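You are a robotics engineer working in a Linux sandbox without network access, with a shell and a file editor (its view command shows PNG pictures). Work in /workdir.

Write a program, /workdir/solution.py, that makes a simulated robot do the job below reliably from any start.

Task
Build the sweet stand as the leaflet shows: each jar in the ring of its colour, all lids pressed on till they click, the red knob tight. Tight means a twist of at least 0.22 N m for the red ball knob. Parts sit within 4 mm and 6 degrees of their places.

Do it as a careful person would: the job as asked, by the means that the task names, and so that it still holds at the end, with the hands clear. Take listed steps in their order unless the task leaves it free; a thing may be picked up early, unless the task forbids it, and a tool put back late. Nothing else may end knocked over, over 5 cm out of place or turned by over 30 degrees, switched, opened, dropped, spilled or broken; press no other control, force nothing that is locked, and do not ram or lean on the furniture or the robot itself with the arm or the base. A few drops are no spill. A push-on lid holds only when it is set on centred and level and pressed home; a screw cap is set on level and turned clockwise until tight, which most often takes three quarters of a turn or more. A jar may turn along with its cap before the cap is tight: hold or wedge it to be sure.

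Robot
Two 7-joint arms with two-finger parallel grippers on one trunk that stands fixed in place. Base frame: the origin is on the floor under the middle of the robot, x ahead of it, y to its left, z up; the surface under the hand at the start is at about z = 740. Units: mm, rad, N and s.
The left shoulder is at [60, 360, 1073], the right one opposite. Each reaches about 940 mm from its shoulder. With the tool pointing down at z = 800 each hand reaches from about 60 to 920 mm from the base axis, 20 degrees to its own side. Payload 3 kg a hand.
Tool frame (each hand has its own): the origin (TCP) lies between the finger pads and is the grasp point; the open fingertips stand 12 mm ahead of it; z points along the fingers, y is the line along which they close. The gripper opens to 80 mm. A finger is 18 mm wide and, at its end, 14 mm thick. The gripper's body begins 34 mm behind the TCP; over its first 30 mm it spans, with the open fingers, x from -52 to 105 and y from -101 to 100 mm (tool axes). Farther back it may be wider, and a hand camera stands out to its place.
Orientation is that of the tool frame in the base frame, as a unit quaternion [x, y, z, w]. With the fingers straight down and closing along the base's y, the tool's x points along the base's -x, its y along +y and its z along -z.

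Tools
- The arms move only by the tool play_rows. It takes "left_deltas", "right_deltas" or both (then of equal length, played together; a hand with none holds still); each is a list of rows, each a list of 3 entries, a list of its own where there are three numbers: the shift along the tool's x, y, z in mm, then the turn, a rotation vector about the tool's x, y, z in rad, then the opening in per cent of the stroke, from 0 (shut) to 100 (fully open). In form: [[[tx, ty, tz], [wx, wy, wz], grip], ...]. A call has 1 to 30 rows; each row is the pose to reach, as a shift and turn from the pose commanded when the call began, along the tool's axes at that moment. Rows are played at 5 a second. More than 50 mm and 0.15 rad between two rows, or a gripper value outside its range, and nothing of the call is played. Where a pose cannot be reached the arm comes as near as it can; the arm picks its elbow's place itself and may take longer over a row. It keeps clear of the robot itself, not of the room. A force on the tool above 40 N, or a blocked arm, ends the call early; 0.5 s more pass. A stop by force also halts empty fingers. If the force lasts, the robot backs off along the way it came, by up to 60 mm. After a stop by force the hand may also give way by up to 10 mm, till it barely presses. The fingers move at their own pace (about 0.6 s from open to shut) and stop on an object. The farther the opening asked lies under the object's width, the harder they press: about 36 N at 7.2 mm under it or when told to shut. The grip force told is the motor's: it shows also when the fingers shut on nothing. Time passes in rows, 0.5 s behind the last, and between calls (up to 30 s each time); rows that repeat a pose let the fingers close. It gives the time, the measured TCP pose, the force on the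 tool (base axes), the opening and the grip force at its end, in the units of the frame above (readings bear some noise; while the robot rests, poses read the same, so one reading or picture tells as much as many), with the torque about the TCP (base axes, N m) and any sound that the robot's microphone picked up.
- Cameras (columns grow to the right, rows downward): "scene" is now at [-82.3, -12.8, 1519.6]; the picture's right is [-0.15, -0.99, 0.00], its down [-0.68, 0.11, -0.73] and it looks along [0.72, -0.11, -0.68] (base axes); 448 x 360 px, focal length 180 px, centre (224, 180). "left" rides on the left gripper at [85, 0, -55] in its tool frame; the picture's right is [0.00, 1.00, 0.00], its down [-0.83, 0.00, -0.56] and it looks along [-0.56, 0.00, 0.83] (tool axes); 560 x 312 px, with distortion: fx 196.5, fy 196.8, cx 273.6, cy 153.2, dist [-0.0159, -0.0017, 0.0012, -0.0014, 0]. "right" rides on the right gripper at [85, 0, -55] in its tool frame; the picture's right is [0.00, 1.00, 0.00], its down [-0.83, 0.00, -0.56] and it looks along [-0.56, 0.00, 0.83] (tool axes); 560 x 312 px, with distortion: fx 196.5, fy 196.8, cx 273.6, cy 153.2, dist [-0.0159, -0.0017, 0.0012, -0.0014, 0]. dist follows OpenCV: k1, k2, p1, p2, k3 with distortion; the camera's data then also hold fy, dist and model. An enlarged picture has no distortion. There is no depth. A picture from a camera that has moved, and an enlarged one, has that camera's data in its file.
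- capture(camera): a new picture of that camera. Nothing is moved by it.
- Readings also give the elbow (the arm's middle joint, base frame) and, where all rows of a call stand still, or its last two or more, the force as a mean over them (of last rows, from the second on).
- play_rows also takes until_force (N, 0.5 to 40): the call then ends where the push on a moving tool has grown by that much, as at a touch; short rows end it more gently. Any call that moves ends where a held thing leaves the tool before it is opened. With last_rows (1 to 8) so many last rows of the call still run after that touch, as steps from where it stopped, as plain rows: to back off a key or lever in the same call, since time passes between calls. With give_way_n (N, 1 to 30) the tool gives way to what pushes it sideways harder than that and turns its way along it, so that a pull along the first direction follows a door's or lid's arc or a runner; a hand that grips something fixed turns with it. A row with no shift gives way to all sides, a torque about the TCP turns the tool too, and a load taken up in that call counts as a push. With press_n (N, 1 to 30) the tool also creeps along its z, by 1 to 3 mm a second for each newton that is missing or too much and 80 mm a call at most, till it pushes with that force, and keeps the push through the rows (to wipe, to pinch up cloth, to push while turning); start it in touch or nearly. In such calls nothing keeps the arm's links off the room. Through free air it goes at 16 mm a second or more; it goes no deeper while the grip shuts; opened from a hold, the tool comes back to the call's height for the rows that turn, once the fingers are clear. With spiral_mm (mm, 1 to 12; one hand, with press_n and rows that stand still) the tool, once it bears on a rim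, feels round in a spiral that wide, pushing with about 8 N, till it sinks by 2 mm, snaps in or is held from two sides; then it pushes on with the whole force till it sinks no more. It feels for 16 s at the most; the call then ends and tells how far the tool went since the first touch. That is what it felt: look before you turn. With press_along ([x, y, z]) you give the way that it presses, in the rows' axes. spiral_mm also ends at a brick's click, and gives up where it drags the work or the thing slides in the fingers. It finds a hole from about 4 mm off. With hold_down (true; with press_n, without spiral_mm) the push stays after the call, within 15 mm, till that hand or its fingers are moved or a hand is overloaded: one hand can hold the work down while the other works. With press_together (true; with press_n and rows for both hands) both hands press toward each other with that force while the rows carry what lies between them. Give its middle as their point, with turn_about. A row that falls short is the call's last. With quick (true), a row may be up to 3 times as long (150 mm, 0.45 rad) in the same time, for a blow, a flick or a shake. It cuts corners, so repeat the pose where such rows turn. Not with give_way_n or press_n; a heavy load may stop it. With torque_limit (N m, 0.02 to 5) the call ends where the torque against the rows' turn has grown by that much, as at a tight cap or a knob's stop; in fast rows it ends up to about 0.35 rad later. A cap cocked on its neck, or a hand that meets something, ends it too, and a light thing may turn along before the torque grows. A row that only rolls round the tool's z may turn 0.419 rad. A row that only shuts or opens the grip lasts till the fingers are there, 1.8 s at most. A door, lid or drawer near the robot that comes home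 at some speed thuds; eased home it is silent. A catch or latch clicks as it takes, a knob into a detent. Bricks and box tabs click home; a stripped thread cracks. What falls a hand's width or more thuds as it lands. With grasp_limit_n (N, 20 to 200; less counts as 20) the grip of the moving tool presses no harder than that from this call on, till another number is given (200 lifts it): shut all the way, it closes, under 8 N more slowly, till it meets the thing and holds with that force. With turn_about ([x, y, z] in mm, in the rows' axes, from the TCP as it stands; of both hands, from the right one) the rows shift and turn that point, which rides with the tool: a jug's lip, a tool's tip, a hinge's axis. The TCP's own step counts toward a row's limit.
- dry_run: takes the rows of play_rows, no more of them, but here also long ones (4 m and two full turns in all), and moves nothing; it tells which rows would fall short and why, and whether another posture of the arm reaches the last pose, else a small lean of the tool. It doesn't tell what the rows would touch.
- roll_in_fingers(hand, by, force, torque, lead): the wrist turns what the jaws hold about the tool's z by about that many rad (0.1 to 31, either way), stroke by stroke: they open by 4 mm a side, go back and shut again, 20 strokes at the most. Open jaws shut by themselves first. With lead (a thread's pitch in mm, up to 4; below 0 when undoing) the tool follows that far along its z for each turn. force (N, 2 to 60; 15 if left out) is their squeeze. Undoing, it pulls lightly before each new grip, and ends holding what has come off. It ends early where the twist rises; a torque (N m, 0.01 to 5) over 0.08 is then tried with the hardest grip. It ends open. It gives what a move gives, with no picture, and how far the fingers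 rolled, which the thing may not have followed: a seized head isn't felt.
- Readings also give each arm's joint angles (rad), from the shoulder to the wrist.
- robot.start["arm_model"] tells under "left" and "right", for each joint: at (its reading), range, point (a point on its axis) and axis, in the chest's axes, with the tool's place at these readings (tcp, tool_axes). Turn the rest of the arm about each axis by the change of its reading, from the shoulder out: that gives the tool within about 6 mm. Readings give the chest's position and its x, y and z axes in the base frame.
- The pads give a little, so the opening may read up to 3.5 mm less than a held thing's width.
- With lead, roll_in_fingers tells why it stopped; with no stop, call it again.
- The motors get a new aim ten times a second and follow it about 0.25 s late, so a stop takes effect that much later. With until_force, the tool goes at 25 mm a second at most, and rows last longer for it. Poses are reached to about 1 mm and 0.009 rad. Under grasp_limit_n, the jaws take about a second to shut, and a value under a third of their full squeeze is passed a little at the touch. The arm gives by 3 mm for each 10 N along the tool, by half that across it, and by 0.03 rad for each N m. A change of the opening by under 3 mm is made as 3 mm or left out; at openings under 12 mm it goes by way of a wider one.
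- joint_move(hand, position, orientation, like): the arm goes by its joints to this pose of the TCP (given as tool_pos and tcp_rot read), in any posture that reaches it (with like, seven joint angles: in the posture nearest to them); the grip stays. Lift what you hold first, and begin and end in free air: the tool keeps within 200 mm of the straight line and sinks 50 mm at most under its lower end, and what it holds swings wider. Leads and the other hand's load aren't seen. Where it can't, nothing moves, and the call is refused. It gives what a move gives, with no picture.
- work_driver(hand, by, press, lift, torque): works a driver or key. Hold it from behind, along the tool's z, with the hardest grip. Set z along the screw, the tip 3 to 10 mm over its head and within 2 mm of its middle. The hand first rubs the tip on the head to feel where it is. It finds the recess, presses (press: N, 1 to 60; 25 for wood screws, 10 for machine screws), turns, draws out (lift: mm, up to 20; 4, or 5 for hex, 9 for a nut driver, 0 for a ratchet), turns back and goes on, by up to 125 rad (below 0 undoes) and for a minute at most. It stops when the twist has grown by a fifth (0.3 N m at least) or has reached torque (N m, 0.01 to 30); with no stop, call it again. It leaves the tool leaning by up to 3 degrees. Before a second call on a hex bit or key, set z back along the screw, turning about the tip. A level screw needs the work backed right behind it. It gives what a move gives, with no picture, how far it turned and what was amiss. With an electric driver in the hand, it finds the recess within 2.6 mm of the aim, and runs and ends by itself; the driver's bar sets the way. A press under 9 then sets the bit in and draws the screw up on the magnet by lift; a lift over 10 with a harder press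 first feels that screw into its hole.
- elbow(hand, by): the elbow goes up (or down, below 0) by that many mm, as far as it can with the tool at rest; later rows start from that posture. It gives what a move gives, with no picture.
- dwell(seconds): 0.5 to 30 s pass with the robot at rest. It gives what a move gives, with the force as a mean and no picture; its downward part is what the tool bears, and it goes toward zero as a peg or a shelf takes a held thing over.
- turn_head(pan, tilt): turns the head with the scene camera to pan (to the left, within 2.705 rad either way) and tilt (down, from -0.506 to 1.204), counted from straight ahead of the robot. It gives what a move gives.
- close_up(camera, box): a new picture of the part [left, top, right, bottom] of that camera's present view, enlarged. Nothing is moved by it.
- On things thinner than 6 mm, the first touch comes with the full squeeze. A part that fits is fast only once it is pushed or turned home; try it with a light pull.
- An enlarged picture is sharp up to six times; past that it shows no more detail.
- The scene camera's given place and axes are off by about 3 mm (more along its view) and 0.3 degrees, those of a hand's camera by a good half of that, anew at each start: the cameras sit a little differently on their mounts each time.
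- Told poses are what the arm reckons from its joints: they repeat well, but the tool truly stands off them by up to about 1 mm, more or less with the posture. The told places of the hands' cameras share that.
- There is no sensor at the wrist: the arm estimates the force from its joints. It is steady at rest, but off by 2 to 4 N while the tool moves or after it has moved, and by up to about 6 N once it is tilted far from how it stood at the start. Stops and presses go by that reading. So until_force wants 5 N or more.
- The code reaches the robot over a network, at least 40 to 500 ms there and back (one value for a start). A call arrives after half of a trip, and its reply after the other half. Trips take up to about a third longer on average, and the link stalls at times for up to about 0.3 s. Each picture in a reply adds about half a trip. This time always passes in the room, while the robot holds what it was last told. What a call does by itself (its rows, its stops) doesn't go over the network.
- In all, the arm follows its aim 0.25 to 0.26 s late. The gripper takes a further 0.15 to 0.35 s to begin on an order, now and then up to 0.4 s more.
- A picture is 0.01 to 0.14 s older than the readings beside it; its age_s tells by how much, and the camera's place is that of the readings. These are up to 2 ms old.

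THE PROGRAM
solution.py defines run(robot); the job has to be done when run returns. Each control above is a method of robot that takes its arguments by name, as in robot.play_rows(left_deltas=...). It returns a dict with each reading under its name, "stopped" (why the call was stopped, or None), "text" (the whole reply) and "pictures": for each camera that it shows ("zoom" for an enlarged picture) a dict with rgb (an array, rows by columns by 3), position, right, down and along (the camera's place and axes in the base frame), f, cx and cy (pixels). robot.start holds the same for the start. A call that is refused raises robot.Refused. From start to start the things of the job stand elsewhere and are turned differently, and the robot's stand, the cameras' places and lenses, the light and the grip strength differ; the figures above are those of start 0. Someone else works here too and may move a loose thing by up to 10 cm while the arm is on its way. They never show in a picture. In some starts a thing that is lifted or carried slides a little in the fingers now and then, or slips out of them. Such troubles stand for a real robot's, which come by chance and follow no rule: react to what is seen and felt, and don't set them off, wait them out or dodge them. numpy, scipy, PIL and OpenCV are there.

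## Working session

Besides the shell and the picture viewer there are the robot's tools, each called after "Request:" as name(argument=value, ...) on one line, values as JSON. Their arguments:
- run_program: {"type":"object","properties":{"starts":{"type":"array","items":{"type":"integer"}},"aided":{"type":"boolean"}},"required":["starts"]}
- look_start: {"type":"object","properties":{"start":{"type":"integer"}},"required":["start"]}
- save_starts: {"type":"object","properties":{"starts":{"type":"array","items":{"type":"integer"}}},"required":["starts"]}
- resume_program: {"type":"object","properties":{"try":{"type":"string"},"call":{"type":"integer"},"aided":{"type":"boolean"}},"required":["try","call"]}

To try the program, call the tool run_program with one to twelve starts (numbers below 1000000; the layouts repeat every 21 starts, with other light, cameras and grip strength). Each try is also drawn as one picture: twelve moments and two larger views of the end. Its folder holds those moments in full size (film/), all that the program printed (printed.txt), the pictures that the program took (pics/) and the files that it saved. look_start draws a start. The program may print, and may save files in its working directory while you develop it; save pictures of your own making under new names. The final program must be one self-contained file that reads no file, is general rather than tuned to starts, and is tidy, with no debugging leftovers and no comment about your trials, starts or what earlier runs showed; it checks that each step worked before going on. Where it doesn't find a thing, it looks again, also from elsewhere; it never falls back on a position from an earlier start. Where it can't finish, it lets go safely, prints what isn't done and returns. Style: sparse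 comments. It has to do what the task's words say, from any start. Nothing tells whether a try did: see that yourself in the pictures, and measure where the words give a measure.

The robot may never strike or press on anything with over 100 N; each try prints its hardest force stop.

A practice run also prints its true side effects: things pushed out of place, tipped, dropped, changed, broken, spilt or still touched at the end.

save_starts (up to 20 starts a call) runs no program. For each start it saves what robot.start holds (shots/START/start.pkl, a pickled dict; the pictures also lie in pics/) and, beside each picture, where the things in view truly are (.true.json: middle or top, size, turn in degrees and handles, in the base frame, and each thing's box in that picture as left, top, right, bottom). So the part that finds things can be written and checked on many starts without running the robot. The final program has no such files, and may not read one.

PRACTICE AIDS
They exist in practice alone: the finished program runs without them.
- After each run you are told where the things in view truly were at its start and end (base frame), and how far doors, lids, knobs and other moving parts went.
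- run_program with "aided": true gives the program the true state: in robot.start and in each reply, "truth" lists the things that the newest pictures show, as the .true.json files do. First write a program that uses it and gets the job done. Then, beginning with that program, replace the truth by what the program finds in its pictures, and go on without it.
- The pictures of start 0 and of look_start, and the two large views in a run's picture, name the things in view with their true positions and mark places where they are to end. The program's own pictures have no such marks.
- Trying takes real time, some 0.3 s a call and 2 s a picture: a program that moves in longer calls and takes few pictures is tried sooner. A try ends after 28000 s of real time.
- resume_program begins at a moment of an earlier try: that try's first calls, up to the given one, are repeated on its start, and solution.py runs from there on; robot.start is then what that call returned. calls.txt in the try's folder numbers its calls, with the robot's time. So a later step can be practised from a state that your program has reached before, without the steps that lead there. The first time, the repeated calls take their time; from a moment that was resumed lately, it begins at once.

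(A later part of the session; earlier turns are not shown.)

```bash
cd /workdir; cat src/a_kin.py src/b_move.py
```

```text
"""Builds the sweet stand: jars, lids, sleeves, upper tier and knob, in the order of the leaflet."""
from contextlib import suppress
from functools import cache
from typing import NamedTuple

import cv2
import numpy as np
from scipy.optimize import linear_sum_assignment
from scipy.signal import fftconvolve
from scipy.sparse.csgraph import dijkstra
from scipy.spatial.transform import Rotation

UP = np.array([0.0, 0.0, 1.0])
DEG = np.pi / 180
TABLE = 740.0
WALL_Y = 505.0
TRAY_SIZE = np.array([317.0, 308.0])
PAD, CAMERA = np.array([0.0, 0.0, 6.0]), np.array([85.0, 0.0, -54.5])
YAWS = np.arange(-180, 180, 5) * DEG


def rot_z(a):
    c, s, o = np.cos(a), np.sin(a), np.zeros(np.shape(a))
    return np.moveaxis(np.array([[c, -s, o], [s, c, o], [o, o, o + 1]]), (0, 1), (-2, -1))


def rot_y(a):
    c, s, o = np.cos(a), np.sin(a), np.zeros(np.shape(a))
    return np.moveaxis(np.array([[c, o, s], [o, o + 1, o], [-s, o, c]]), (0, 1), (-2, -1))


def attitude(yaw, pitch):
    """Tool axes with level jaws; the camera faces along yaw and the fingers lean that way by pitch."""
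    return rot_z(yaw) @ rot_y(np.pi - np.asarray(pitch, float))


def wrap(a):
    return (a + np.pi) % (2 * np.pi) - np.pi


def apply(R, v):
    return (R @ np.asarray(v, float)[..., None])[..., 0]


def norm(v):
    return np.linalg.norm(v, axis=-1)


def unit(v):
    return v / norm(v)[..., None]


def polar(r, azimuth, z):
    return np.array([r * np.cos(azimuth * DEG), r * np.sin(azimuth * DEG), z])


def heading(R):
    return np.arctan2(R[..., 1, 0] - R[..., 0, 1], R[..., 0, 0] + R[..., 1, 1])


def tilt(R):
    return np.arccos(np.clip(R[..., 2, 2], -1, 1))


class Kinematics:
    """Closed-form model of one arm; the left arm is the mirror image of the right one."""
    UPPER, FORE, HAND = np.array([82.5, 0, 316]), np.array([-82.5, 0, 384]), np.array([-88.0, 0, 207])

    def __init__(self, side, start):
        model = start['arm_model'][side]
        self.limits = np.array(model['range'])
        self.shoulder = np.array(model['point'][0]) + start['chest position']
        self.mirror = np.array([1, -1 if side == 'left' else 1, 1])

    def forward(self, q):
        """TCP, tool axes, and the arm's links as balls (centre, radius)."""
        q = np.moveaxis(np.asarray(q, float), -1, 0)
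        R3 = rot_z(q[0]) @ rot_y(q[1]) @ rot_z(q[2])
        R4 = R3 @ rot_y(q[3])
        R5 = R4 @ rot_z(q[4])
        R6 = R5 @ rot_y(q[5])
        elbow = R3 @ self.UPPER
        wrist = elbow + R4 @ self.FORE
        links = [(elbow, 85), (elbow / 2, 70)]
        links += [(wrist + R5 @ [0, y, -z], r) for y, z, r in (
            (-10, 0, 52), (35, 0, 54), (82, 0, 50), (82, 50, 42), (76, 100, 42), (55, 150, 48),
            (20, 200, 56), (0, 260, 62), (0, 330, 66))]
        links += [(wrist + R6 @ [-44, 0, 0], 50)]
        centres = np.stack([c for c, _ in links], -2) * self.mirror + self.shoulder
        tcp = (wrist + R6 @ self.HAND) * self.mirror + self.shoulder
        return tcp, R6 @ rot_z(q[6]) * np.outer(self.mirror, self.mirror), centres, np.array([r for _, r in links])

    def inverse(self, p, R, q7):
        """Joint angles with the elbow up for a given last joint; NaN where the pose is out of reach."""
        R6 = R * np.outer(self.mirror, self.mirror) @ rot_z(-q7)
        wrist = (p - self.shoulder) * self.mirror - R6 @ self.HAND
        a, b = norm(self.UPPER), norm(self.FORE)
        straight = np.arctan2(82.5, 316) + np.arctan2(82.5, 384)
        with np.errstate(invalid='ignore'):
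            q4 = straight + np.arccos((norm(wrist) ** 2 - a * a - b * b) / (2 * a * b))
            v4 = rot_y(-q4) @ self.UPPER + self.FORE
            v6 = apply(np.swapaxes(R6, -1, -2), wrist)
            spread = np.arccos(v4[..., 2] / np.hypot(v6[..., 0], v6[..., 2]))
        found = []
        for sign in (1, -1):
            q6 = wrap(sign * spread - np.arctan2(v6[..., 0], v6[..., 2]) - 1) + 1
            u = apply(rot_y(q6), v6)
            q5 = wrap(np.arctan2(0, v4[..., 0]) - np.arctan2(u[..., 1], u[..., 0]))
            R3 = R6 @ rot_y(-q6) @ rot_z(-q5) @ rot_y(-q4)
            for s in (1, -1):
                q1 = np.arctan2(s * R3[..., 1, 2], s * R3[..., 0, 2])
                q3 = np.arctan2(s * R3[..., 2, 1], -s * R3[..., 2, 0])
                q2 = s * np.arccos(np.clip(R3[..., 2, 2], -1, 1))
                found.append(np.stack([q1, q2, q3, q4, q5, q6, q7 + 0 * q1], -1))
        return np.stack(found, -2)

    def margin(self, q):
        return np.nan_to_num(np.minimum(q - self.limits[:, 0], self.limits[:, 1] - q).min(-1), nan=-1)


def box_balls(xs, ys, zs, r, step):
    axes = [np.linspace(lo + r, hi - r, max(1, int(np.ceil((hi - lo - 2 * r) / step)) + 1)) for lo, hi in (xs, ys, zs)]
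    grid = np.stack(np.meshgrid(*axes), -1).reshape(-1, 3)
    return np.c_[grid, np.full(len(grid), r)]


HAND_BALLS = np.vstack([
    box_balls((-20, 20), (-102, 102), (-46, -34), 6, 9.5),
    box_balls((-21, 21), (-104, 104), (-124, -38), 21, 20),
    box_balls((-53, -31), (-16, 16), (-100, -46), 4, 8),
    box_balls((75, 107), (-14, 14), (-82, -48), 10, 8),
    [[x, 0, -95 + (x - 30) * 0.55, 6] for x in range(30, 80, 8)],
    [[0, y, -135, 26] for y in (-68, -45, 45, 68)],
    [[0, 0, -z, 46] for z in range(135, 270, 22)],
    [[0, 0, -100, 34]]])
SIGHT_BALLS = np.c_[np.linspace(CAMERA, 3 * PAD, 12)[:9], np.zeros(9)]


def hand_balls(opening):
    finger = [[x, y, z, r] for x in (-5, 5) for y, z, r in (
        (4, 8, 4.5), (10, 8, 4.5), (4, 0, 4.5), (10, 0, 4.5), (14, -8, 5), (18, -16, 5), (21, -23, 5), (20, -31, 6))]
    finger = np.array(finger) + [0, opening / 2, 0, 0]
    return np.vstack([finger, finger * [1, -1, 1, 1], HAND_BALLS])


def gap_to(cylinders, centres, radii):
    """Least distance from balls to upright cylinders given as rows of x, y, radius, bottom, top."""
    gap = np.full(centres.shape[:-2], 500.0)
    for x, y, r, z0, z1 in cylinders:
        side = np.hypot(centres[..., 0] - x, centres[..., 1] - y) - r
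        end = np.abs(centres[..., 2] - (z0 + z1) / 2) - (z1 - z0) / 2
        d = np.hypot(np.maximum(side, 0), np.maximum(end, 0)) + np.minimum(np.maximum(side, end), 0)
        gap = np.minimum(gap, (d - radii).min(-1))
    return gap


class Trouble(Exception):
    """A step did not work as planned."""


class Refusal(Trouble):
    """The robot would not make a move."""


class Tray(NamedTuple):
    middle: np.ndarray
    yaw: float

    def depth(self, points):
        """How far inside the rim these points lie."""
        return (TRAY_SIZE / 2 - abs((points[..., :2] - self.middle) @ rot_z(self.yaw)[:2, :2])).min(-1)


def floor_at(points, trays):
    return TABLE + 4 * np.any([tray.depth(points) > 0 for tray in trays], 0)


class Space:
    """What the arms keep clear of: upright cylinders, the table and trays, the wall on the left and the leaflet."""

    def __init__(self, cylinders, trays):
        self.cylinders, self.trays = cylinders, trays
        self.leaflet_x = trays[1].middle[0] + 180 if trays else 860

    def gap(self, centres, radii):
        x, y, z = np.moveaxis(centres, -1, 0)
        leaflet = np.maximum(np.maximum(0.92 * (self.leaflet_x - x) + 0.39 * (z - TABLE), y + 235), z - 1010)
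        room = (np.minimum(leaflet, WALL_Y - y) - radii).min(-1)
        return np.minimum(room, gap_to(self.cylinders, centres, radii))

    def tool_gap(self, p, R, balls):
        """Gap of tool-borne balls to all things, and their height over table and trays."""
        centres, radii = p[..., None, :] + balls[:, :3] @ np.swapaxes(R, -1, -2), balls[:, 3]
        floor = TABLE + 0 * radii
        for tray in self.trays:
            depth = tray.depth(centres)
            floor = np.maximum(floor, TABLE + np.where(abs(depth - 3) < radii + 7, 12, 4 * (depth > 0)))
        return self.gap(centres, radii), (centres[..., 2] - radii - floor).min(-1)


class Stance(NamedTuple):
    """How the hand stands before it comes straight down."""
    R: np.ndarray
    posture: np.ndarray


def shortfall(value, wanted):
    return np.maximum(0, 1 - value / wanted) ** 2


class Arm:
    LAST_JOINT = np.arange(-3.5, 1.95, 0.04)

    def __init__(self, robot, side):
        self.robot, self.side = robot, side
        self.kin = Kinematics(side, robot.start)
        self.grip = 100.0
        self.mount = np.zeros(3)
        self.parked = False
        self.way_out = None
        self.heard = ''
        self.rng = np.random.default_rng(0)
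        self.hold(None)
        self.read(robot.start)

    def hold(self, part, foot=None, axes=None):
        """Notes what is in the hand, with its foot and axes in the tool frame."""
        self.held, self.foot, self.axes, self.load = part, foot, axes, np.zeros((0, 4))
        if part:
            balls = part.balls()
            self.load = np.c_[foot + balls[:, :3] @ axes.T, balls[:, 3]]

    def foot_pos(self):
        return self.p + self.R @ self.foot

    def slack(self):
        """How far the held part can slide down before it is lost."""
        return self.held.height + 9 - (PAD - self.foot) @ self.axes[:, 2]

    def read(self, reply):
        self.p = np.array(reply[self.side + '_tool_pos'], float)
        self.R = Rotation.from_quat(reply[self.side + '_tcp_rot']).as_matrix()
        self.q = np.array(reply[self.side + '_joint angles'], float)
        self.force = np.array(reply[self.side + '_wrist_force'], float)
        self.opening = reply[self.side + '_opening']
        self.heard += ' '.join(line for line in reply['text'].splitlines() if line.startswith('heard'))
        part = self.held
        if part:
            part.pos, part.R = self.foot_pos(), self.R @ self.axes
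            if self.opening < 8:
                part.astray, part.misses = True, part.misses + 1
                self.hold(None)
                raise Trouble(f'the {part.name} slipped out')
        return reply

    def call(self, tool, **arguments):
        try:
            return self.read(tool(**arguments))
        except self.robot.Refused as refusal:
            raise Refusal(f'{self.side} arm: {refusal}') from None

    def cylinders(self):
        _, _, centres, radii = self.kin.forward(self.q)
        hand = np.array([[0, y, -70, 60] for y in (-60, 0, 60)] + [[0, 0, 0, 55], [80, 0, -65, 35], [0, 0, -200, 60]])
        centres, radii = np.vstack([centres, self.p + hand[:, :3] @ self.R.T]), np.r_[radii, hand[:, 3]]
        return [(x, y, r + 20, z - r - 20, z + r + 20) for (x, y, z), r in zip(centres, radii)]

    def play(self, rows, **options):
        rows = [[np.asarray(t, float).tolist(), np.asarray(w, float).tolist(), self.grip] for t, w in rows]
        return self.call(self.robot.play_rows, **{self.side + '_deltas': rows}, **options)

    def stay(self, rows=2, **options):
        return self.play([(np.zeros(3), np.zeros(3))] * rows, **options)

    def jaws(self, opening):
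        self.grip = float(np.clip(opening / 0.8, 0, 100))
        self.stay()

    def slide(self, shift, step=15.0, **options):
        """Straight move by a shift in base axes."""
        n = int(np.clip(np.ceil(norm(shift) / step), 1, 30))
        return self.play([(self.R.T @ shift * k / n, np.zeros(3)) for k in range(1, n + 1)], **options)

    def roll(self, angle, **options):
        n = int(np.clip(np.ceil(abs(angle) / 0.14), 1, 30))
        return self.play([(np.zeros(3), angle * k / n * UP) for k in range(1, n + 1)], **options)

    def jump(self, p, R, like=None):
        like = self.q if like is None else like
        reply = self.call(self.robot.joint_move, hand=self.side, position=np.asarray(p).tolist(), like=like.tolist(),
                          orientation=Rotation.from_matrix(R).as_quat().tolist())
        if reply['stopped']:
            raise Trouble(f'{self.side} arm {reply["stopped"]}')

    def swing(self, q, halvings=2):
        try:
            self.jump(*self.kin.forward(q)[:2], q)
        except Refusal:
            if not halvings:
                raise
            self.swing((self.q + q) / 2, halvings - 1)
            self.swing(q, halvings - 1)

    def back_out(self):
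        """Rises straight to the height from which the hand came down."""
        if self.way_out is not None and self.way_out > self.p[2] + 2:
            if self.slide((self.way_out - self.p[2]) * UP, 10)['stopped']:
                self.stay()
                raise Trouble(f'the {self.side} hand was stopped on its way up')
        self.way_out = None

    def postures(self, p, R):
        q = self.kin.inverse(p, R, self.LAST_JOINT).reshape(-1, 7)
        q = q[self.kin.margin(q) > 0.06]
        return q[(q[:, 3] > 0.68) & (np.abs(q[:, 0]) < 1.9) & (q[:, 1] > -0.9) & (np.abs(q[:, 2]) < 2.0)]

    def nearest(self, p, R, like):
        q = self.postures(p, R)
        return q[norm(q - like).argmin()] if len(q) else None

    def strain(self, q, space):
        """Cost of postures: near things, near the joints' ends, stretched or with the elbow swung far out."""
        _, _, centres, radii = self.kin.forward(q)
        gap = np.minimum(space.gap(centres, radii), (centres[..., 2] - radii).min(-1) - TABLE - 20)
        cost = (3 * shortfall(gap, 45) + shortfall(self.kin.margin(q), 0.35) + shortfall(q[..., 3] - 0.6, 0.35)
                + 0.03 * (q[..., 4] ** 2 + q[..., 2] ** 2) + 0.004 * q[..., 6] ** 2)
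        return np.where((gap > 8) & (centres[..., 0, 2] > np.minimum(1080, centres[..., 2, 2] + 110)), cost, np.inf)

    def approaches(self, point, pitch, opening, rise, space):
        """For each yaw, the cost and the stance of coming straight down till the pads are at point."""
        R, balls = attitude(YAWS, pitch + 0 * YAWS), hand_balls(opening)
        low = point - R @ PAD
        heights = np.linspace(0, rise, int(rise / 22) + 2)
        gap, floor = space.tool_gap(low + heights[:, None, None] * UP, R, balls)
        gap, floor = gap.min(0), floor.min(0)
        blind = shortfall(np.maximum(space.tool_gap(low, R, SIGHT_BALLS)[0], 0), 14)
        costs, stances = np.full(len(YAWS), np.inf), [None] * len(YAWS)
        for i in np.flatnonzero((gap > 3.5) & (floor > 0.5)):
            q = self.postures(low[i], R[i])
            high = self.postures(low[i] + rise * UP, R[i])
            if len(q) and len(high):
                apart = norm(q[:, None] - high)
                cost = np.maximum(self.strain(q, space), self.strain(high, space)[apart.argmin(1)])
                cost += 0.3 * np.maximum(0, apart.min(1) - rise / 150) ** 2
                costs[i] = cost.min() + 3 * shortfall(gap[i], 25) + blind[i]
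                stances[i] = Stance(R[i], high[apart[cost.argmin()].argmin()])
        return costs, stances

    def sweep(self, stance, opening, drop):
        """Balls that fill the room which hand and wrist take up when they have come down from a stance."""
        p, R, centres, radii = self.kin.forward(stance.posture)
        hand = hand_balls(opening)
        return np.vstack([p + hand[:, :3] @ R.T, centres]) - drop * UP, np.r_[hand[:, 3], radii + 10]

    def gaps(self, q, space):
        p, R, centres, radii = self.kin.forward(q)
        gap, floor = space.tool_gap(p, R, np.vstack([hand_balls(self.opening), self.load]))
        links = np.minimum(space.gap(centres, radii), (centres[..., 2] - radii).min(-1) - TABLE - 12)
        gap = np.minimum(np.minimum(gap, floor), links - 8)
        if self.held:
            gap = np.where(tilt(R @ self.axes) < max(12 * DEG, tilt(self.R @ self.axes) + 8 * DEG), gap, -50)
        return gap, p

    def route(self, goal, space):
        """Postures to pass on the way to goal, from a lazily checked roadmap."""
        nodes = [self.q, goal]
        ends = np.array(nodes)
        end_gap, end_p = self.gaps(ends, space)
        end_R = self.kin.forward(ends)[1]
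        yaw = np.arctan2(-end_R[:, 0, 1], end_R[:, 1, 1])
        pitch = np.arctan2(-end_R[:, 2, 0], -end_R[:, 2, 2])
        roll = (ends[0, 6] - ends[1, 6]) * self.kin.mirror[1]
        turn = roll + wrap(yaw[1] - yaw[0] - roll)

        def spare(q):
            gap, p = self.gaps(q, space)
            return (gap - np.minimum((end_gap - 2.5 + 0.12 * norm(p[..., None, :] - end_p)).min(-1), 20)).min()

        @cache
        def clear(i, j):
            step = np.abs(nodes[i] - nodes[j])
            counts = 5, int(max(step[:4].max() / 0.025, step.max() / 0.07)) + 3
            return all(spare(np.linspace(nodes[i], nodes[j], n)[1:-1]) >= 0 for n in counts)

        def add_node(t, spread):
            p = end_p[0] + t * (end_p[1] - end_p[0]) + self.rng.normal(0, spread, 3)
            p[2] = max(p[2], end_p[:, 2].min()) + self.rng.random() * 1.5 * spread
            R = attitude(yaw[0] + t * turn + self.rng.normal(0, spread / 250), pitch[0] + t * (pitch[1] - pitch[0]))
            for inward in np.outer((0, 0.5, 1, 2), spread * unit((self.kin.shoulder - p) * [1, 1, 0])):
                q = self.nearest(p + inward, R, ends[0] + t * (ends[1] - ends[0]))
                if q is not None and spare(q) > 1.5:
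                    return nodes.append(q)

        blocked, path = [], [0, 1]
        for spread in (40, 70, 110, 150, 40, 70, 110, 150, 200, None):
            weight = norm((np.array(nodes)[:, None] - nodes) * [1.5, 1.5, 1, 1.5, 0.7, 0.7, 0.4]) ** 2 + 0.3
            for _ in range(200):
                for i, j in blocked:
                    weight[i, j] = weight[j, i] = 0
                before, path = dijkstra(weight, indices=1, return_predecessors=True)[1], [0]
                while before[path[-1]] >= 0:
                    path.append(before[path[-1]])
                if path[-1] != 1:
                    break
                faults = [edge for edge in zip(path, path[1:]) if not clear(*edge)]
                if not faults:
                    way = [0]
                    while way[-1] != 1:
                        way.append(next(j for j in path[::-1] if clear(way[-1], j)))
                    return [nodes[i] for i in way]
                blocked += faults
            for k in range(32 if spread else 0):
                add_node(*((k % 2, 0.4 * spread) if k < 10 else (self.rng.random(), spread)))
        raise Trouble(f'no free way for the {self.side} arm')

    def travel(self, goal, space):
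        path = self.route(goal, space)
        self.parked = False
        for a, b in zip(path, path[1:]):
            length = norm(np.diff(self.kin.forward(np.array([a, b]))[0], axis=0))[0]
            n = int(max(length / 300, np.abs(b - a)[:6].max() / 1.2)) + 1
            for q in np.linspace(a, b, n + 1)[1:]:
                self.swing(q)
```

```bash
cd /workdir; cat src/c_see.py src/d_parts.py
```

```text
# Colours are differences of the logarithms of red, green and blue from their mean.
COLOURS = {'red': (0.56, -0.25, -0.31), 'orange': (0.56, -0.02, -0.54), 'yellow': (0.44, 0.21, -0.65),
           'green': (-0.13, 0.33, -0.20), 'blue': (-0.28, -0.05, 0.33), 'purple': (0.06, -0.24, 0.18),
           'pink': (0.30, -0.22, -0.08), 'white': (0.05, 0.01, -0.06)}
TRAY_COLOUR = np.array([-0.25, 0.0, 0.25])
LIGHT, ANY = np.full(3, 0.58), np.zeros(3)
PICTURE, FOCAL = np.array([560.0, 312.0]), 196.5
CAMERA_AXES = np.array([[0, 1, 0], [-0.827, 0, -0.5622], [-0.5622, 0, 0.827]]).T
X, Y, Z, _, _, TURN = np.diag([1, 1, 1, DEG, DEG, DEG])


def tone(colour):
    """The mix of channels in which a colour stands out from both table and tray."""
    return LIGHT if colour == 'white' else unit(COLOURS[colour] - TRAY_COLOUR / 2)


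# An outline is rows of point, tangent, outward direction and the tone that falls off outward (ANY: not known).
def arc(eye, centre, r, mix, part=0, inner=False, out=None):
    """A level circle; part 1 is its half that faces the eye, -1 the other half."""
    a = np.linspace(0, 2 * np.pi, int(24 + 1.2 * r), endpoint=False)
    radial = np.stack([np.cos(a), np.sin(a), 0 * a], 1)
    points = centre + r * radial
    out = (-radial if inner else radial) if out is None else out
    rows = np.stack(np.broadcast_arrays(points, np.cross(UP, radial), out, mix), 1)
    return rows[part * ((eye - points) * radial).sum(1) >= 0]


def line(a, b, out, mix, step=2.0):
    points = np.linspace(a, b, int(norm(np.subtract(b, a)) / step) + 3)[1:-1]
    return np.stack(np.broadcast_arrays(points, unit(np.subtract(b, a)), np.array(out, float), mix), 1)


def flanks(eye, r, z0, z1, mix):
    """The two straight edges that an upright cylinder shows."""
    if np.hypot(*eye[:2]) < r + 0.12 * abs(eye[2] - z0):
        return np.zeros((0, 4, 3))
    heading, spread = np.arctan2(eye[1], eye[0]), np.arccos(r / np.hypot(*eye[:2]))
    outs = [np.array([np.cos(a), np.sin(a), 0]) for a in (heading - spread, heading + spread)]
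    return np.vstack([line(r * out + z0 * UP, r * out + z1 * UP, out, mix, 2 + (z1 - z0) / 40) for out in outs])


def contour(eye, profile):
    """The edge that a rounded, turned body shows; its profile is rows of radius and height."""
    radii, heights = np.array(profile, float).T
    sight = eye - heights.mean() * UP
    rows = arc(eye, 0 * UP, radii.max(), ANY)
    rows[:, :3] = rows[:, :3] @ Rotation.align_vectors([sight], [UP])[0].as_matrix().T
    normals = rows[:, 2] + radii.max() * sight / (sight @ sight)
    level = norm(normals[:, :2])
    k = (np.outer(level, radii) + np.outer(normals[:, 2], heights)).argmax(1)
    rows[:, 0] = np.c_[normals[:, :2] * (radii[k] / level)[:, None], heights[k]]
    return rows


def ring(eye, foot, colour):
    mix, top = tone(colour), foot + RING_HEIGHT * UP
    return np.vstack([arc(eye, foot + UP, 30.8, mix, 1), arc(eye, top, 31.3, mix, -1),
                      arc(eye, top, 27.5, mix, 1, True), arc(eye, foot + 2.5 * UP, 27.6, mix, -1, True)])


def hidden(points, eye, cylinders):
    """Which points lie behind upright cylinders."""
    x, y, r, z0, z1 = np.reshape(cylinders, (-1, 5)).T[..., None]
    (px, py, pz), (dx, dy, dz) = points.T, (eye - points).T + 1e-9
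    low, high = np.clip((z0 - pz) / dz, 0, 1), np.clip((z1 - pz) / dz, 0, 1)
    t = np.clip(((x - px) * dx + (y - py) * dy) / (dx ** 2 + dy ** 2), np.minimum(low, high), np.maximum(low, high))
    return ((np.hypot(x - px - t * dx, y - py - t * dy) < r) & (low != high)).any(0)


class View:
    """An enlarged picture of a hand's camera; mount is how far the camera sits off its told place, in tool axes."""

    def __init__(self, picture, mount):
        self.axes = np.array([picture[key] for key in ('right', 'down', 'along')]).T
        self.R = self.axes @ CAMERA_AXES.T
        self.p = picture['position'] - self.R @ CAMERA
        self.eye = picture['position'] + self.R @ mount
        self.f, self.centre = picture['f'], np.array([picture['cx'], picture['cy']]) - 0.5
        self.tones = np.log(cv2.GaussianBlur(picture['rgb'].astype(np.float32), (0, 0), 1.1) + 15)
        self.slopes = [cv2.Scharr(self.tones, -1, dx, 1 - dx, scale=1 / 32) for dx in (1, 0)]
        self.free = np.zeros(self.tones.shape[:2], np.float32)
        self.free[3:-3, 3:-3] = 1

    def project(self, points):
        d = (points - self.eye) @ self.axes
        return self.centre + self.f * d[..., :2] / np.maximum(d[..., 2:], 1)

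    def cover_hand(self, opening):
        """Marks where the fingers and the gripper's body block the view."""
        sections = [(9.5, -1.5, 14, 13), (9.5, -1.5, 14, -6), (11, 5, 25, -16), (15, 8, 30, -34)]
        solids = [[(x, side * (opening / 2 + y), z) for width, inner, outer, z in pair for x in (-width, width) for y in (inner, outer)]
                  for pair in zip(sections, sections[1:]) for side in (1, -1)]
        solids += [[(x, y, z) for x in (-21, 21) for y in (-104, 104) for z in (-33, -60)]]
        for corners in solids:
            pixels = self.project(self.p + np.array(corners) @ self.R.T).round().astype(np.int32)
            cv2.fillConvexPoly(self.free, cv2.convexHull(pixels), 0)

    @staticmethod
    def sample(image, pixels):
        grid = pixels.astype(np.float32).reshape(-1, pixels.shape[-2], 2)
        return cv2.remap(image, grid, None, cv2.INTER_LINEAR).reshape(pixels.shape[:-1] + image.shape[2:])

    def contrast(self, pixels, normals, mix):
        """Steepness of the picture across and along edges."""
        gx, gy = (self.sample(slope, pixels) for slope in self.slopes)
        nx, ny = normals[:, :1], normals[:, 1:]
        across, along = -gx * nx - gy * ny, gx * ny - gy * nx
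        known = mix.any(1)
        return [np.where(known, (g * mix).sum(-1), norm(g)) for g in (across, along)]

    def agreement(self, pixels, normals, mix):
        across, along = self.contrast(pixels, normals, mix)
        return (np.maximum(across, 0) ** 2 - along ** 2) / (across ** 2 + along ** 2 + 0.015 ** 2)

    def edges(self, outline, pos, R, blockers):
        """The visible part of an outline at a pose: points, pixels, normals in the picture and tones."""
        rows = outline(R.T @ (self.eye - pos))
        points, tangents, outs = pos + rows[:, 0] @ R.T, rows[:, 1] @ R.T, rows[:, 2] @ R.T
        pixels = self.project(points)
        normals = unit(self.project(points + 0.1 * tangents) - pixels)[:, ::-1] * [1, -1]
        normals *= np.sign(((self.project(points + 0.1 * outs) - pixels) * normals).sum(1))[:, None]
        seen = (self.sample(self.free, pixels) > 0.9) & ~hidden(points, self.eye, blockers)
        return points[seen], pixels[seen], normals[seen], rows[seen, 3]

    def offsets(self, pixels, normals, mix, reach):
        """How far out along the normals the picture's edges lie, and how sure each is."""
        steps = np.arange(-reach, reach + 0.1, 0.5)
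        across, along = self.contrast(pixels + steps[:, None, None] * normals, normals, mix)
        peak = (across[1:-1] >= across[:-2]) & (across[1:-1] > across[2:]) & (across[1:-1] > 1.5 * abs(along[1:-1]))
        merit = peak * np.sqrt(np.maximum(across[1:-1], 0)) * np.exp(-(steps[1:-1, None] / reach) ** 2)
        k, i = merit.argmax(0) + 1, np.arange(len(pixels))
        before, top, after = across[k - 1, i], across[k, i], across[k + 1, i]
        fine = np.clip((before - after) / np.minimum(4 * (before - 2 * top + after), -1e-9), -0.25, 0.25)
        return steps[k] + fine, (merit.max(0) > 0) * top ** 2 / (top ** 2 + 0.015 ** 2)


class Fit(NamedTuple):
    pos: np.ndarray
    R: np.ndarray
    share: float  # of the visible outline that lies on edges
    points: int = 0  # of the outline that are visible

    def evidence(self):
        return (self.share - 0.3) * np.sqrt(self.points)


def turn_about(point, axis):
    return DEG * np.r_[np.cross(point, axis), axis]


def match(views, outline, pos, R, motions, spans, blockers=()):
    """Fits an outline to pictures. Each motion is a shift and a turn about pos, searched within its span."""
    motions, spans = np.array(motions, float), np.array(spans, float)

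    def linearise():
        for view in views:
            points, pixels, normals, mix = view.edges(outline, pos, R, blockers)
            if len(points):
                moved = points + 0.01 * (motions[:, None, :3] + np.cross(motions[:, None, 3:], points - pos))
                yield view, pixels, normals, mix, (view.project(moved) - pixels) / 0.01

    def move(amounts):
        twist = amounts @ motions
        return pos + twist[:3], Rotation.from_rotvec(twist[3:]).as_matrix() @ R

    seen = list(linearise())
    visible = sum(len(pixels) for _, pixels, *_ in seen)
    if visible < 22:
        return Fit(pos, R, 0.0)
    rates = np.max([np.sqrt((flow ** 2).sum(2).mean(1)) for *_, flow in seen], 0)
    counts = (spans * rates / 2.2).astype(int)
    while np.prod(2 * counts + 1) > 9000:
        counts[counts.argmax()] -= 1
    grid = np.stack(np.meshgrid(*[np.arange(-n, n + 1) * s / max(n, 1) for n, s in zip(counts, spans)]), -1)
    grid = grid.reshape(-1, len(spans))
    merit = sum(view.agreement(pixels + np.tensordot(grid, flow, 1), normals, mix).sum(1)
                for view, pixels, normals, mix, flow in seen)
    total = grid[(merit * (1 - 0.1 * ((grid / spans) ** 2).mean(1))).argmax()]
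    pos, R = move(total)
    for reach in (4, 3, 2.5, 2.5):
        rows = [(np.einsum('kni,ni->nk', flow, normals), *view.offsets(pixels, normals, mix, reach))
                for view, pixels, normals, mix, flow in linearise()]
        if not rows:
            return Fit(pos, R, 0.0, visible)
        J, off, sure = (np.concatenate(column) for column in zip(*rows))
        step, prior = np.zeros(len(spans)), 50 / spans ** 2
        for _ in range(5):
            weight = sure / (1 + ((off - J @ step) / (0.25 * reach)) ** 2)
            step = np.linalg.solve(J.T * weight @ J + np.diag(prior), J.T * weight @ off - prior * total)
        total = total + step
        pos, R = move(step)
    return Fit(pos, R, float((sure * (abs(off - J @ step) < 1.2)).mean()), len(off))


def pad_outline(eye):
    """Edges of the black pads of the open fingers, in the tool frame."""
    edges = [((8.8, 49.1, -4), (8.8, 49.1, 9), (0, 1, 0), -LIGHT), ((8.8, 44, 9.7), (8.8, 49, 9.7), UP, -LIGHT),
             ((8.8, 44, -5.2), (8.8, 47.8, -5.2), -UP, -LIGHT), ((-8.8, 44, -5.2), (-8.8, 47.8, -5.2), (-1, 0, 0), ANY),
             ((8.8, 47.8, -5.2), (-8.8, 47.8, -5.2), (0, 1, 0), -LIGHT)]
    return np.vstack([line(a * side, b * side, out * side, mix, 0.7) for a, b, out, mix in edges
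                      for side in np.array([[1, 1, 1], [1, -1, 1]])])


def mount_from(picture):
    view = View(picture, np.zeros(3))
    fit = match([view], pad_outline, view.p, view.R, np.c_[view.R.T, np.zeros((3, 3))], (8, 6, 9))
    return view.R.T @ (view.p - fit.pos), fit.share


class Grasp(NamedTuple):
    height: float  # over the foot
    width: float
    opening: float  # on the way in
    slop: float = 0.067  # how far askew a lying part may be to the jaws

    def level(self, pitch):
        """Height of the pads; leaning fingers take hold a little higher."""
        return self.height + max(0, 9 * abs(np.sin(pitch)) + 6 * np.cos(pitch) - 7.5)


class Kind(NamedTuple):
    shape: tuple  # cylinders as radius, bottom, top
    grasps: tuple = ()  # the surest first
    pitches: tuple = ()  # how the fingers may lean when the part is fitted
    rise: float = 0  # height over its place from which it comes straight down
    rests: tuple = ()  # tilts at which it may lie after a fall
    rough: tuple = ()  # further grasps for when it lies
    proof: float = 0.52  # share of its outline by which it is known in a search


JAR = Kind(((27, 0, 57), (21.5, 57, 75)), (Grasp(71.5, 41, 56),), (0, 10, 5, 20, 30, 35), 60, (90, 180),
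           (Grasp(43, 53.6, 80, 0.3), Grasp(13, 53.6, 80, 0.3)), 0.45)
LID = Kind(((25.5, 0, 13), (8, 13, 28)), (Grasp(20.5, 14.6, 34),), (0, 10, 5, 20, 30, 35), 50, (141, 90),
           (Grasp(5, 50, 66), Grasp(5, 50, 78, 0.3)))
LONG = Kind(((10, 0, 125),), (Grasp(113, 19.4, 40),), (55, 60), 256, (90,), (Grasp(95, 19.4, 60, 0.5), Grasp(62, 19.4, 60, 0.5)))
SHORT = Kind(((10, 0, 60),), (Grasp(37, 19.4, 40), Grasp(47, 19.4, 40)), (0, 10, 20), 100, (90,), (Grasp(44, 19.4, 60, 0.5),))
TIER = Kind(((86, 0, 13), (12, 0, 40)), (Grasp(25, 23.7, 42),), (-45, -50, -40), 132)
KNOB_HEAD = ((10, 8.7), (12.3, 9.7), (15, 13), (16.3, 16.5), (16.7, 20.5), (15.9, 25.5), (13.8, 29.7), (10.7, 32.5))
KNOB = Kind(((16.5, 15, 26), (9, 0, 15), (13, 9, 33)), (Grasp(16, 32, 50), Grasp(21, 32, 50)), (0,), 38, (67, 180))
BASE = Kind(((112, 0, 44),))
ROD = Kind(((5, 0, 269),))
LEANS = np.array([0, 10, 20, 30, 35, 40, -20, -30, -40, -50, -55]) * DEG

PLATE, TIER_PLATE, RING_HEIGHT, LID_SEAT, ROD_TOP = 36, 5, 8, 66, 269
STACK = {LONG: 36, TIER: 161, SHORT: 201, KNOB: 261}
LOWER = {'green': -36, 'yellow': -108, 'red': 180, 'blue': 36, 'orange': 108}
UPPER = {'purple': 0, 'white': 120, 'pink': -120}


class Part:
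    def __init__(self, name, kind, colour=None):
        self.name, self.kind, self.colour = name, kind, colour
        self.radius, self.height = kind.shape[0][0], kind.shape[-1][2]
        self.pos, self.R = None, np.eye(3)
        self.seat = None  # where it was last meant to go
        self.on_stand = False  # rides with the base
        self.fitted = False
        self.astray = False  # has to be looked for round its last place
        self.turned_round = 0
        self.misses = 0

    def cylinders(self):
        if tilt(self.R) > 4 * DEG:
            balls = self.balls()
            return [(x, y, r + 2, z - r, z + r) for (x, y, z), r in zip(self.pos + balls[:, :3] @ self.R.T, balls[:, 3])]
        x, y, z = self.pos
        return [(x, y, r, z + z0, z + z1) for r, z0, z1 in self.kind.shape]

    def balls(self):
        rows = []
        for r, z0, z1 in self.kind.shape:
            if r < 17:
                rows += [(0, 0, z, r) for z in np.linspace(z0 + 6, z1 - 6, int((z1 - z0) / 8) + 1)]
            else:
                rows += [(*polar(r - 6, a, z), 6.5) for a in np.linspace(0, 360, int(0.6 * r), endpoint=False)
                         for z in np.linspace(z0 + 6, z1 - 6, int((z1 - z0) / 16) + 1)]
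        return np.array(rows, float)

    def lies(self):
        return tilt(self.R) > 30 * DEG

    def middle(self, fit=None):
        pose = fit or self
        return pose.pos + self.height / 2 * pose.R[:, 2]

    def grip_point(self, height):
        """Where the pads take hold; on a thin part that lies, a little over its axis."""
        return self.pos + height * self.R[:, 2] + self.lies() * max(0, 12.5 - self.radius) * UP

    def fitting_holds(self):
        """Ways to hold it for fitting, as dislike, grasp and pitch of the fingers against its axis."""
        pitches = np.array(self.kind.pitches) * DEG
        return [(1.5 * rank + (pitch - pitches[0]) ** 2 / 2, grasp, pitch)
                for rank, grasp in enumerate(self.kind.grasps) for pitch in pitches]

    def relay_holds(self, slant):
        """The same for putting it on the table with its axis at a slant."""
        overturned = self.kind is LID and tilt(self.R) > 70 * DEG
        grasps = (() if overturned else self.kind.grasps) + (self.kind.rough if self.lies() else ())
        tilts = (tilt(self.R), -tilt(self.R)) if self.lies() else (0,)
        return [(1.5 * rank + lean ** 2 / 2, grasp, lean + t) for rank, grasp in enumerate(grasps) for lean in LEANS
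                for t in tilts if abs(lean + t - np.sign(t) * slant) < 62 * DEG and self.fits_hand(grasp, lean + t)]

    def fits_hand(self, grasp, pitch):
        centres = grasp.level(pitch) * UP + (HAND_BALLS[:, :3] - PAD) @ attitude(0.0, pitch).T
        return gap_to([(0, 0, *cylinder) for cylinder in self.kind.shape], centres, HAND_BALLS[:, 3]) > 3

    def righted(self):
        """The slant at which it is let go when it is stood up. A lid tips upright by itself; other overturned parts need two goes."""
        if self.kind is LID and tilt(self.R) > 70 * DEG:
            return 52 * DEG
        return 90 * DEG if tilt(self.R) > 135 * DEG else 0.0

    def next_slants(self):
        """Slants at which it may be put down next: righted, or else as it lies but with its top toward the robot."""
        return [self.righted()] + ([tilt(self.R)] if self.lies() and self.turned_round <= self.misses // 2 else [])

    def lift(self, slant):
        """Height of its foot over the level that it touches at a slant."""
        return max(r * np.sin(slant) - z * np.cos(slant) for r, *ends in self.kind.shape for z in ends)

    def span(self, slant):
        """Radius of the room that it needs at a slant."""
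        return np.hypot(self.radius, self.height / 2 * np.sin(slant))

    def foot_over(self, point, axis):
        """Where its foot is when it touches a level with its middle over a point of it."""
        return point - self.height / 2 * axis * [1, 1, 0] + self.lift(np.arccos(min(axis[2], 1))) * UP

    def reverse(self):
        self.pos, self.R = self.pos + self.height * self.R[:, 2], self.R @ rot_y(np.pi)

    def rests(self, xy, level):
        """Poses in which the part may stand or lie on a level, with its middle over xy."""
        for slant in (0, *self.kind.rests):
            for turn in range(0, 360, 15 if slant % 180 or self.kind is TIER else 360):
                R = rot_z(turn * DEG) @ rot_y(slant * DEG)
                yield self.foot_over(np.r_[xy, level], R[:, 2]), R

    def stands_at(self, seat):
        return norm((self.pos - seat)[:2]) < 3.5 and abs(self.pos[2] - seat[2]) < 3.5 and tilt(self.R) < 4 * DEG

    def ring(self, colour):
        """Middle of the floor of one of this plate's rings."""
        local = polar(76, LOWER[colour], PLATE) if self.kind is BASE else polar(52, UPPER[colour], TIER_PLATE)
        return self.pos + self.R @ local

    def outline(self, eye):
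        top, beside = self.height * UP, eye[2] - self.height / 2 < 0.8 * np.hypot(*eye[:2])
        if self.kind is BASE:
            rows = [arc(eye, PLATE * UP, 111.7, ANY)] + [ring(eye, polar(76, a, PLATE), c) for c, a in LOWER.items()]
        elif self.kind is ROD:
            rows = [arc(eye, top, 2.9, ANY), flanks(eye, 4.7, ROD_TOP - 40, ROD_TOP - 11, ANY)]
        elif self.kind is TIER:
            rows = [ring(eye, polar(52, UPPER[c], TIER_PLATE), c) for c in ('purple', 'pink')]
            rows += [arc(eye, TIER_PLATE * UP, 86, ANY), arc(eye, top, 12, ANY)]
        elif self.kind is JAR:
            mix = ANY if self.colour == 'white' else tone(self.colour)
            rows = [arc(eye, 16.5 * UP, 26.8, mix, 1, out=-UP), arc(eye, 36.4 * UP, 26.8, ANY, 1), flanks(eye, 26.8, 8, 55, ANY),
                    arc(eye, 3.6 * UP, 26.8, ANY, np.sign(eye[2])), arc(eye, 74.6 * UP, 20.6, ANY, np.sign(75 - eye[2]))]
            rows += [flanks(eye, 20.6, 64, 75, ANY)] if beside else []
        elif self.kind is LID and eye[2] < 0:
            rows = [arc(eye, 0 * UP, 25, ANY), arc(eye, 0 * UP, 21.8, ANY), arc(eye, 10.7 * UP, 25.1, ANY, 1), flanks(eye, 25, 0, 11, ANY)]
        elif self.kind is LID:
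            rim = arc(eye, 10.7 * UP, 25.1, ANY, int(eye[2] < 30))
            rows = [rim[~hidden(rim[:, 0], eye, [(0, 0, 8.5, 11, 28)])], arc(eye, 0.2 * UP, 25, ANY, 1),
                    flanks(eye, 25, 0, 11, ANY), arc(eye, 27.3 * UP, 7.2, ANY, -1 if eye[2] > 40 else 1)]
        elif self.kind is KNOB:
            head, neck = contour(eye, KNOB_HEAD), np.vstack([arc(eye, 0 * UP, 9, ANY, int(eye[2] > 0)), flanks(eye, 9, 0, 8, ANY)])
            rows = [head[~hidden(head[:, 0], eye, [(0, 0, 9, -2, 8)])], neck[~hidden(neck[:, 0], eye, [(0, 0, 16.3, 15, 25), (0, 0, 13, 10, 31)])]]
            rows += [arc(eye, 0 * UP, 4.1, LIGHT, inner=True)] if eye[2] < -50 else []
        else:
            rows = [flanks(eye, 10, 0, self.height, ANY), arc(eye, top, 9.9, ANY, int(eye[2] < top[2] + 15))]
            rows += [arc(eye, top, 5.4, LIGHT, inner=True)] if eye[2] > top[2] + 15 else []
            rows += [arc(eye, 0 * UP, 9.9, ANY, np.sign(eye[2]))] if beside else []
        return np.vstack(rows)

    def turning(self, R):
        """The motion of turning about the vertical, where that shows."""
        return [turn_about(self.height / 2 * R[:, 2], UP)] if self.kind in (BASE, TIER) or tilt(R) > 30 * DEG else []

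    def fit(self, views, span, blockers=()):
        """Its place in these views, within span of where it is thought to be."""
        motions = [X, Y, Z, *self.turning(self.R)]
        fit = match(views, self.outline, self.pos, self.R, motions, (span, span, 3, 4)[:len(motions)], blockers)
        return fit._replace(pos=np.r_[fit.pos[:2], self.pos[2]])

    def fit_resting(self, views, pos, R, span, blockers):
        """Like fit, from any guess and with the height fixed."""
        motions = [X, Y, *self.turning(R)]
        return match(views, self.outline, pos, R, motions, (span, span, 8)[:len(motions)], blockers)

    def fit_freely(self, views, pos, R, blockers):
        """Like fit, with height and tilt left open."""
        fit = match(views, self.outline, pos, R, [X, Y, Z], (4, 4, 6), blockers)
        turns = [turn_about(0.35 * self.height * R[:, 2], axis) for axis in R.T[:3 if self.kind is TIER else 2]]
        fit = match(views, self.outline, fit.pos, fit.R, [X, Y, *turns], [3, 3] + [14] * len(turns), blockers)
        return match(views, self.outline, fit.pos, fit.R, [X, Y, Z, *turns], [3, 3, 4] + [5] * len(turns), blockers)
```

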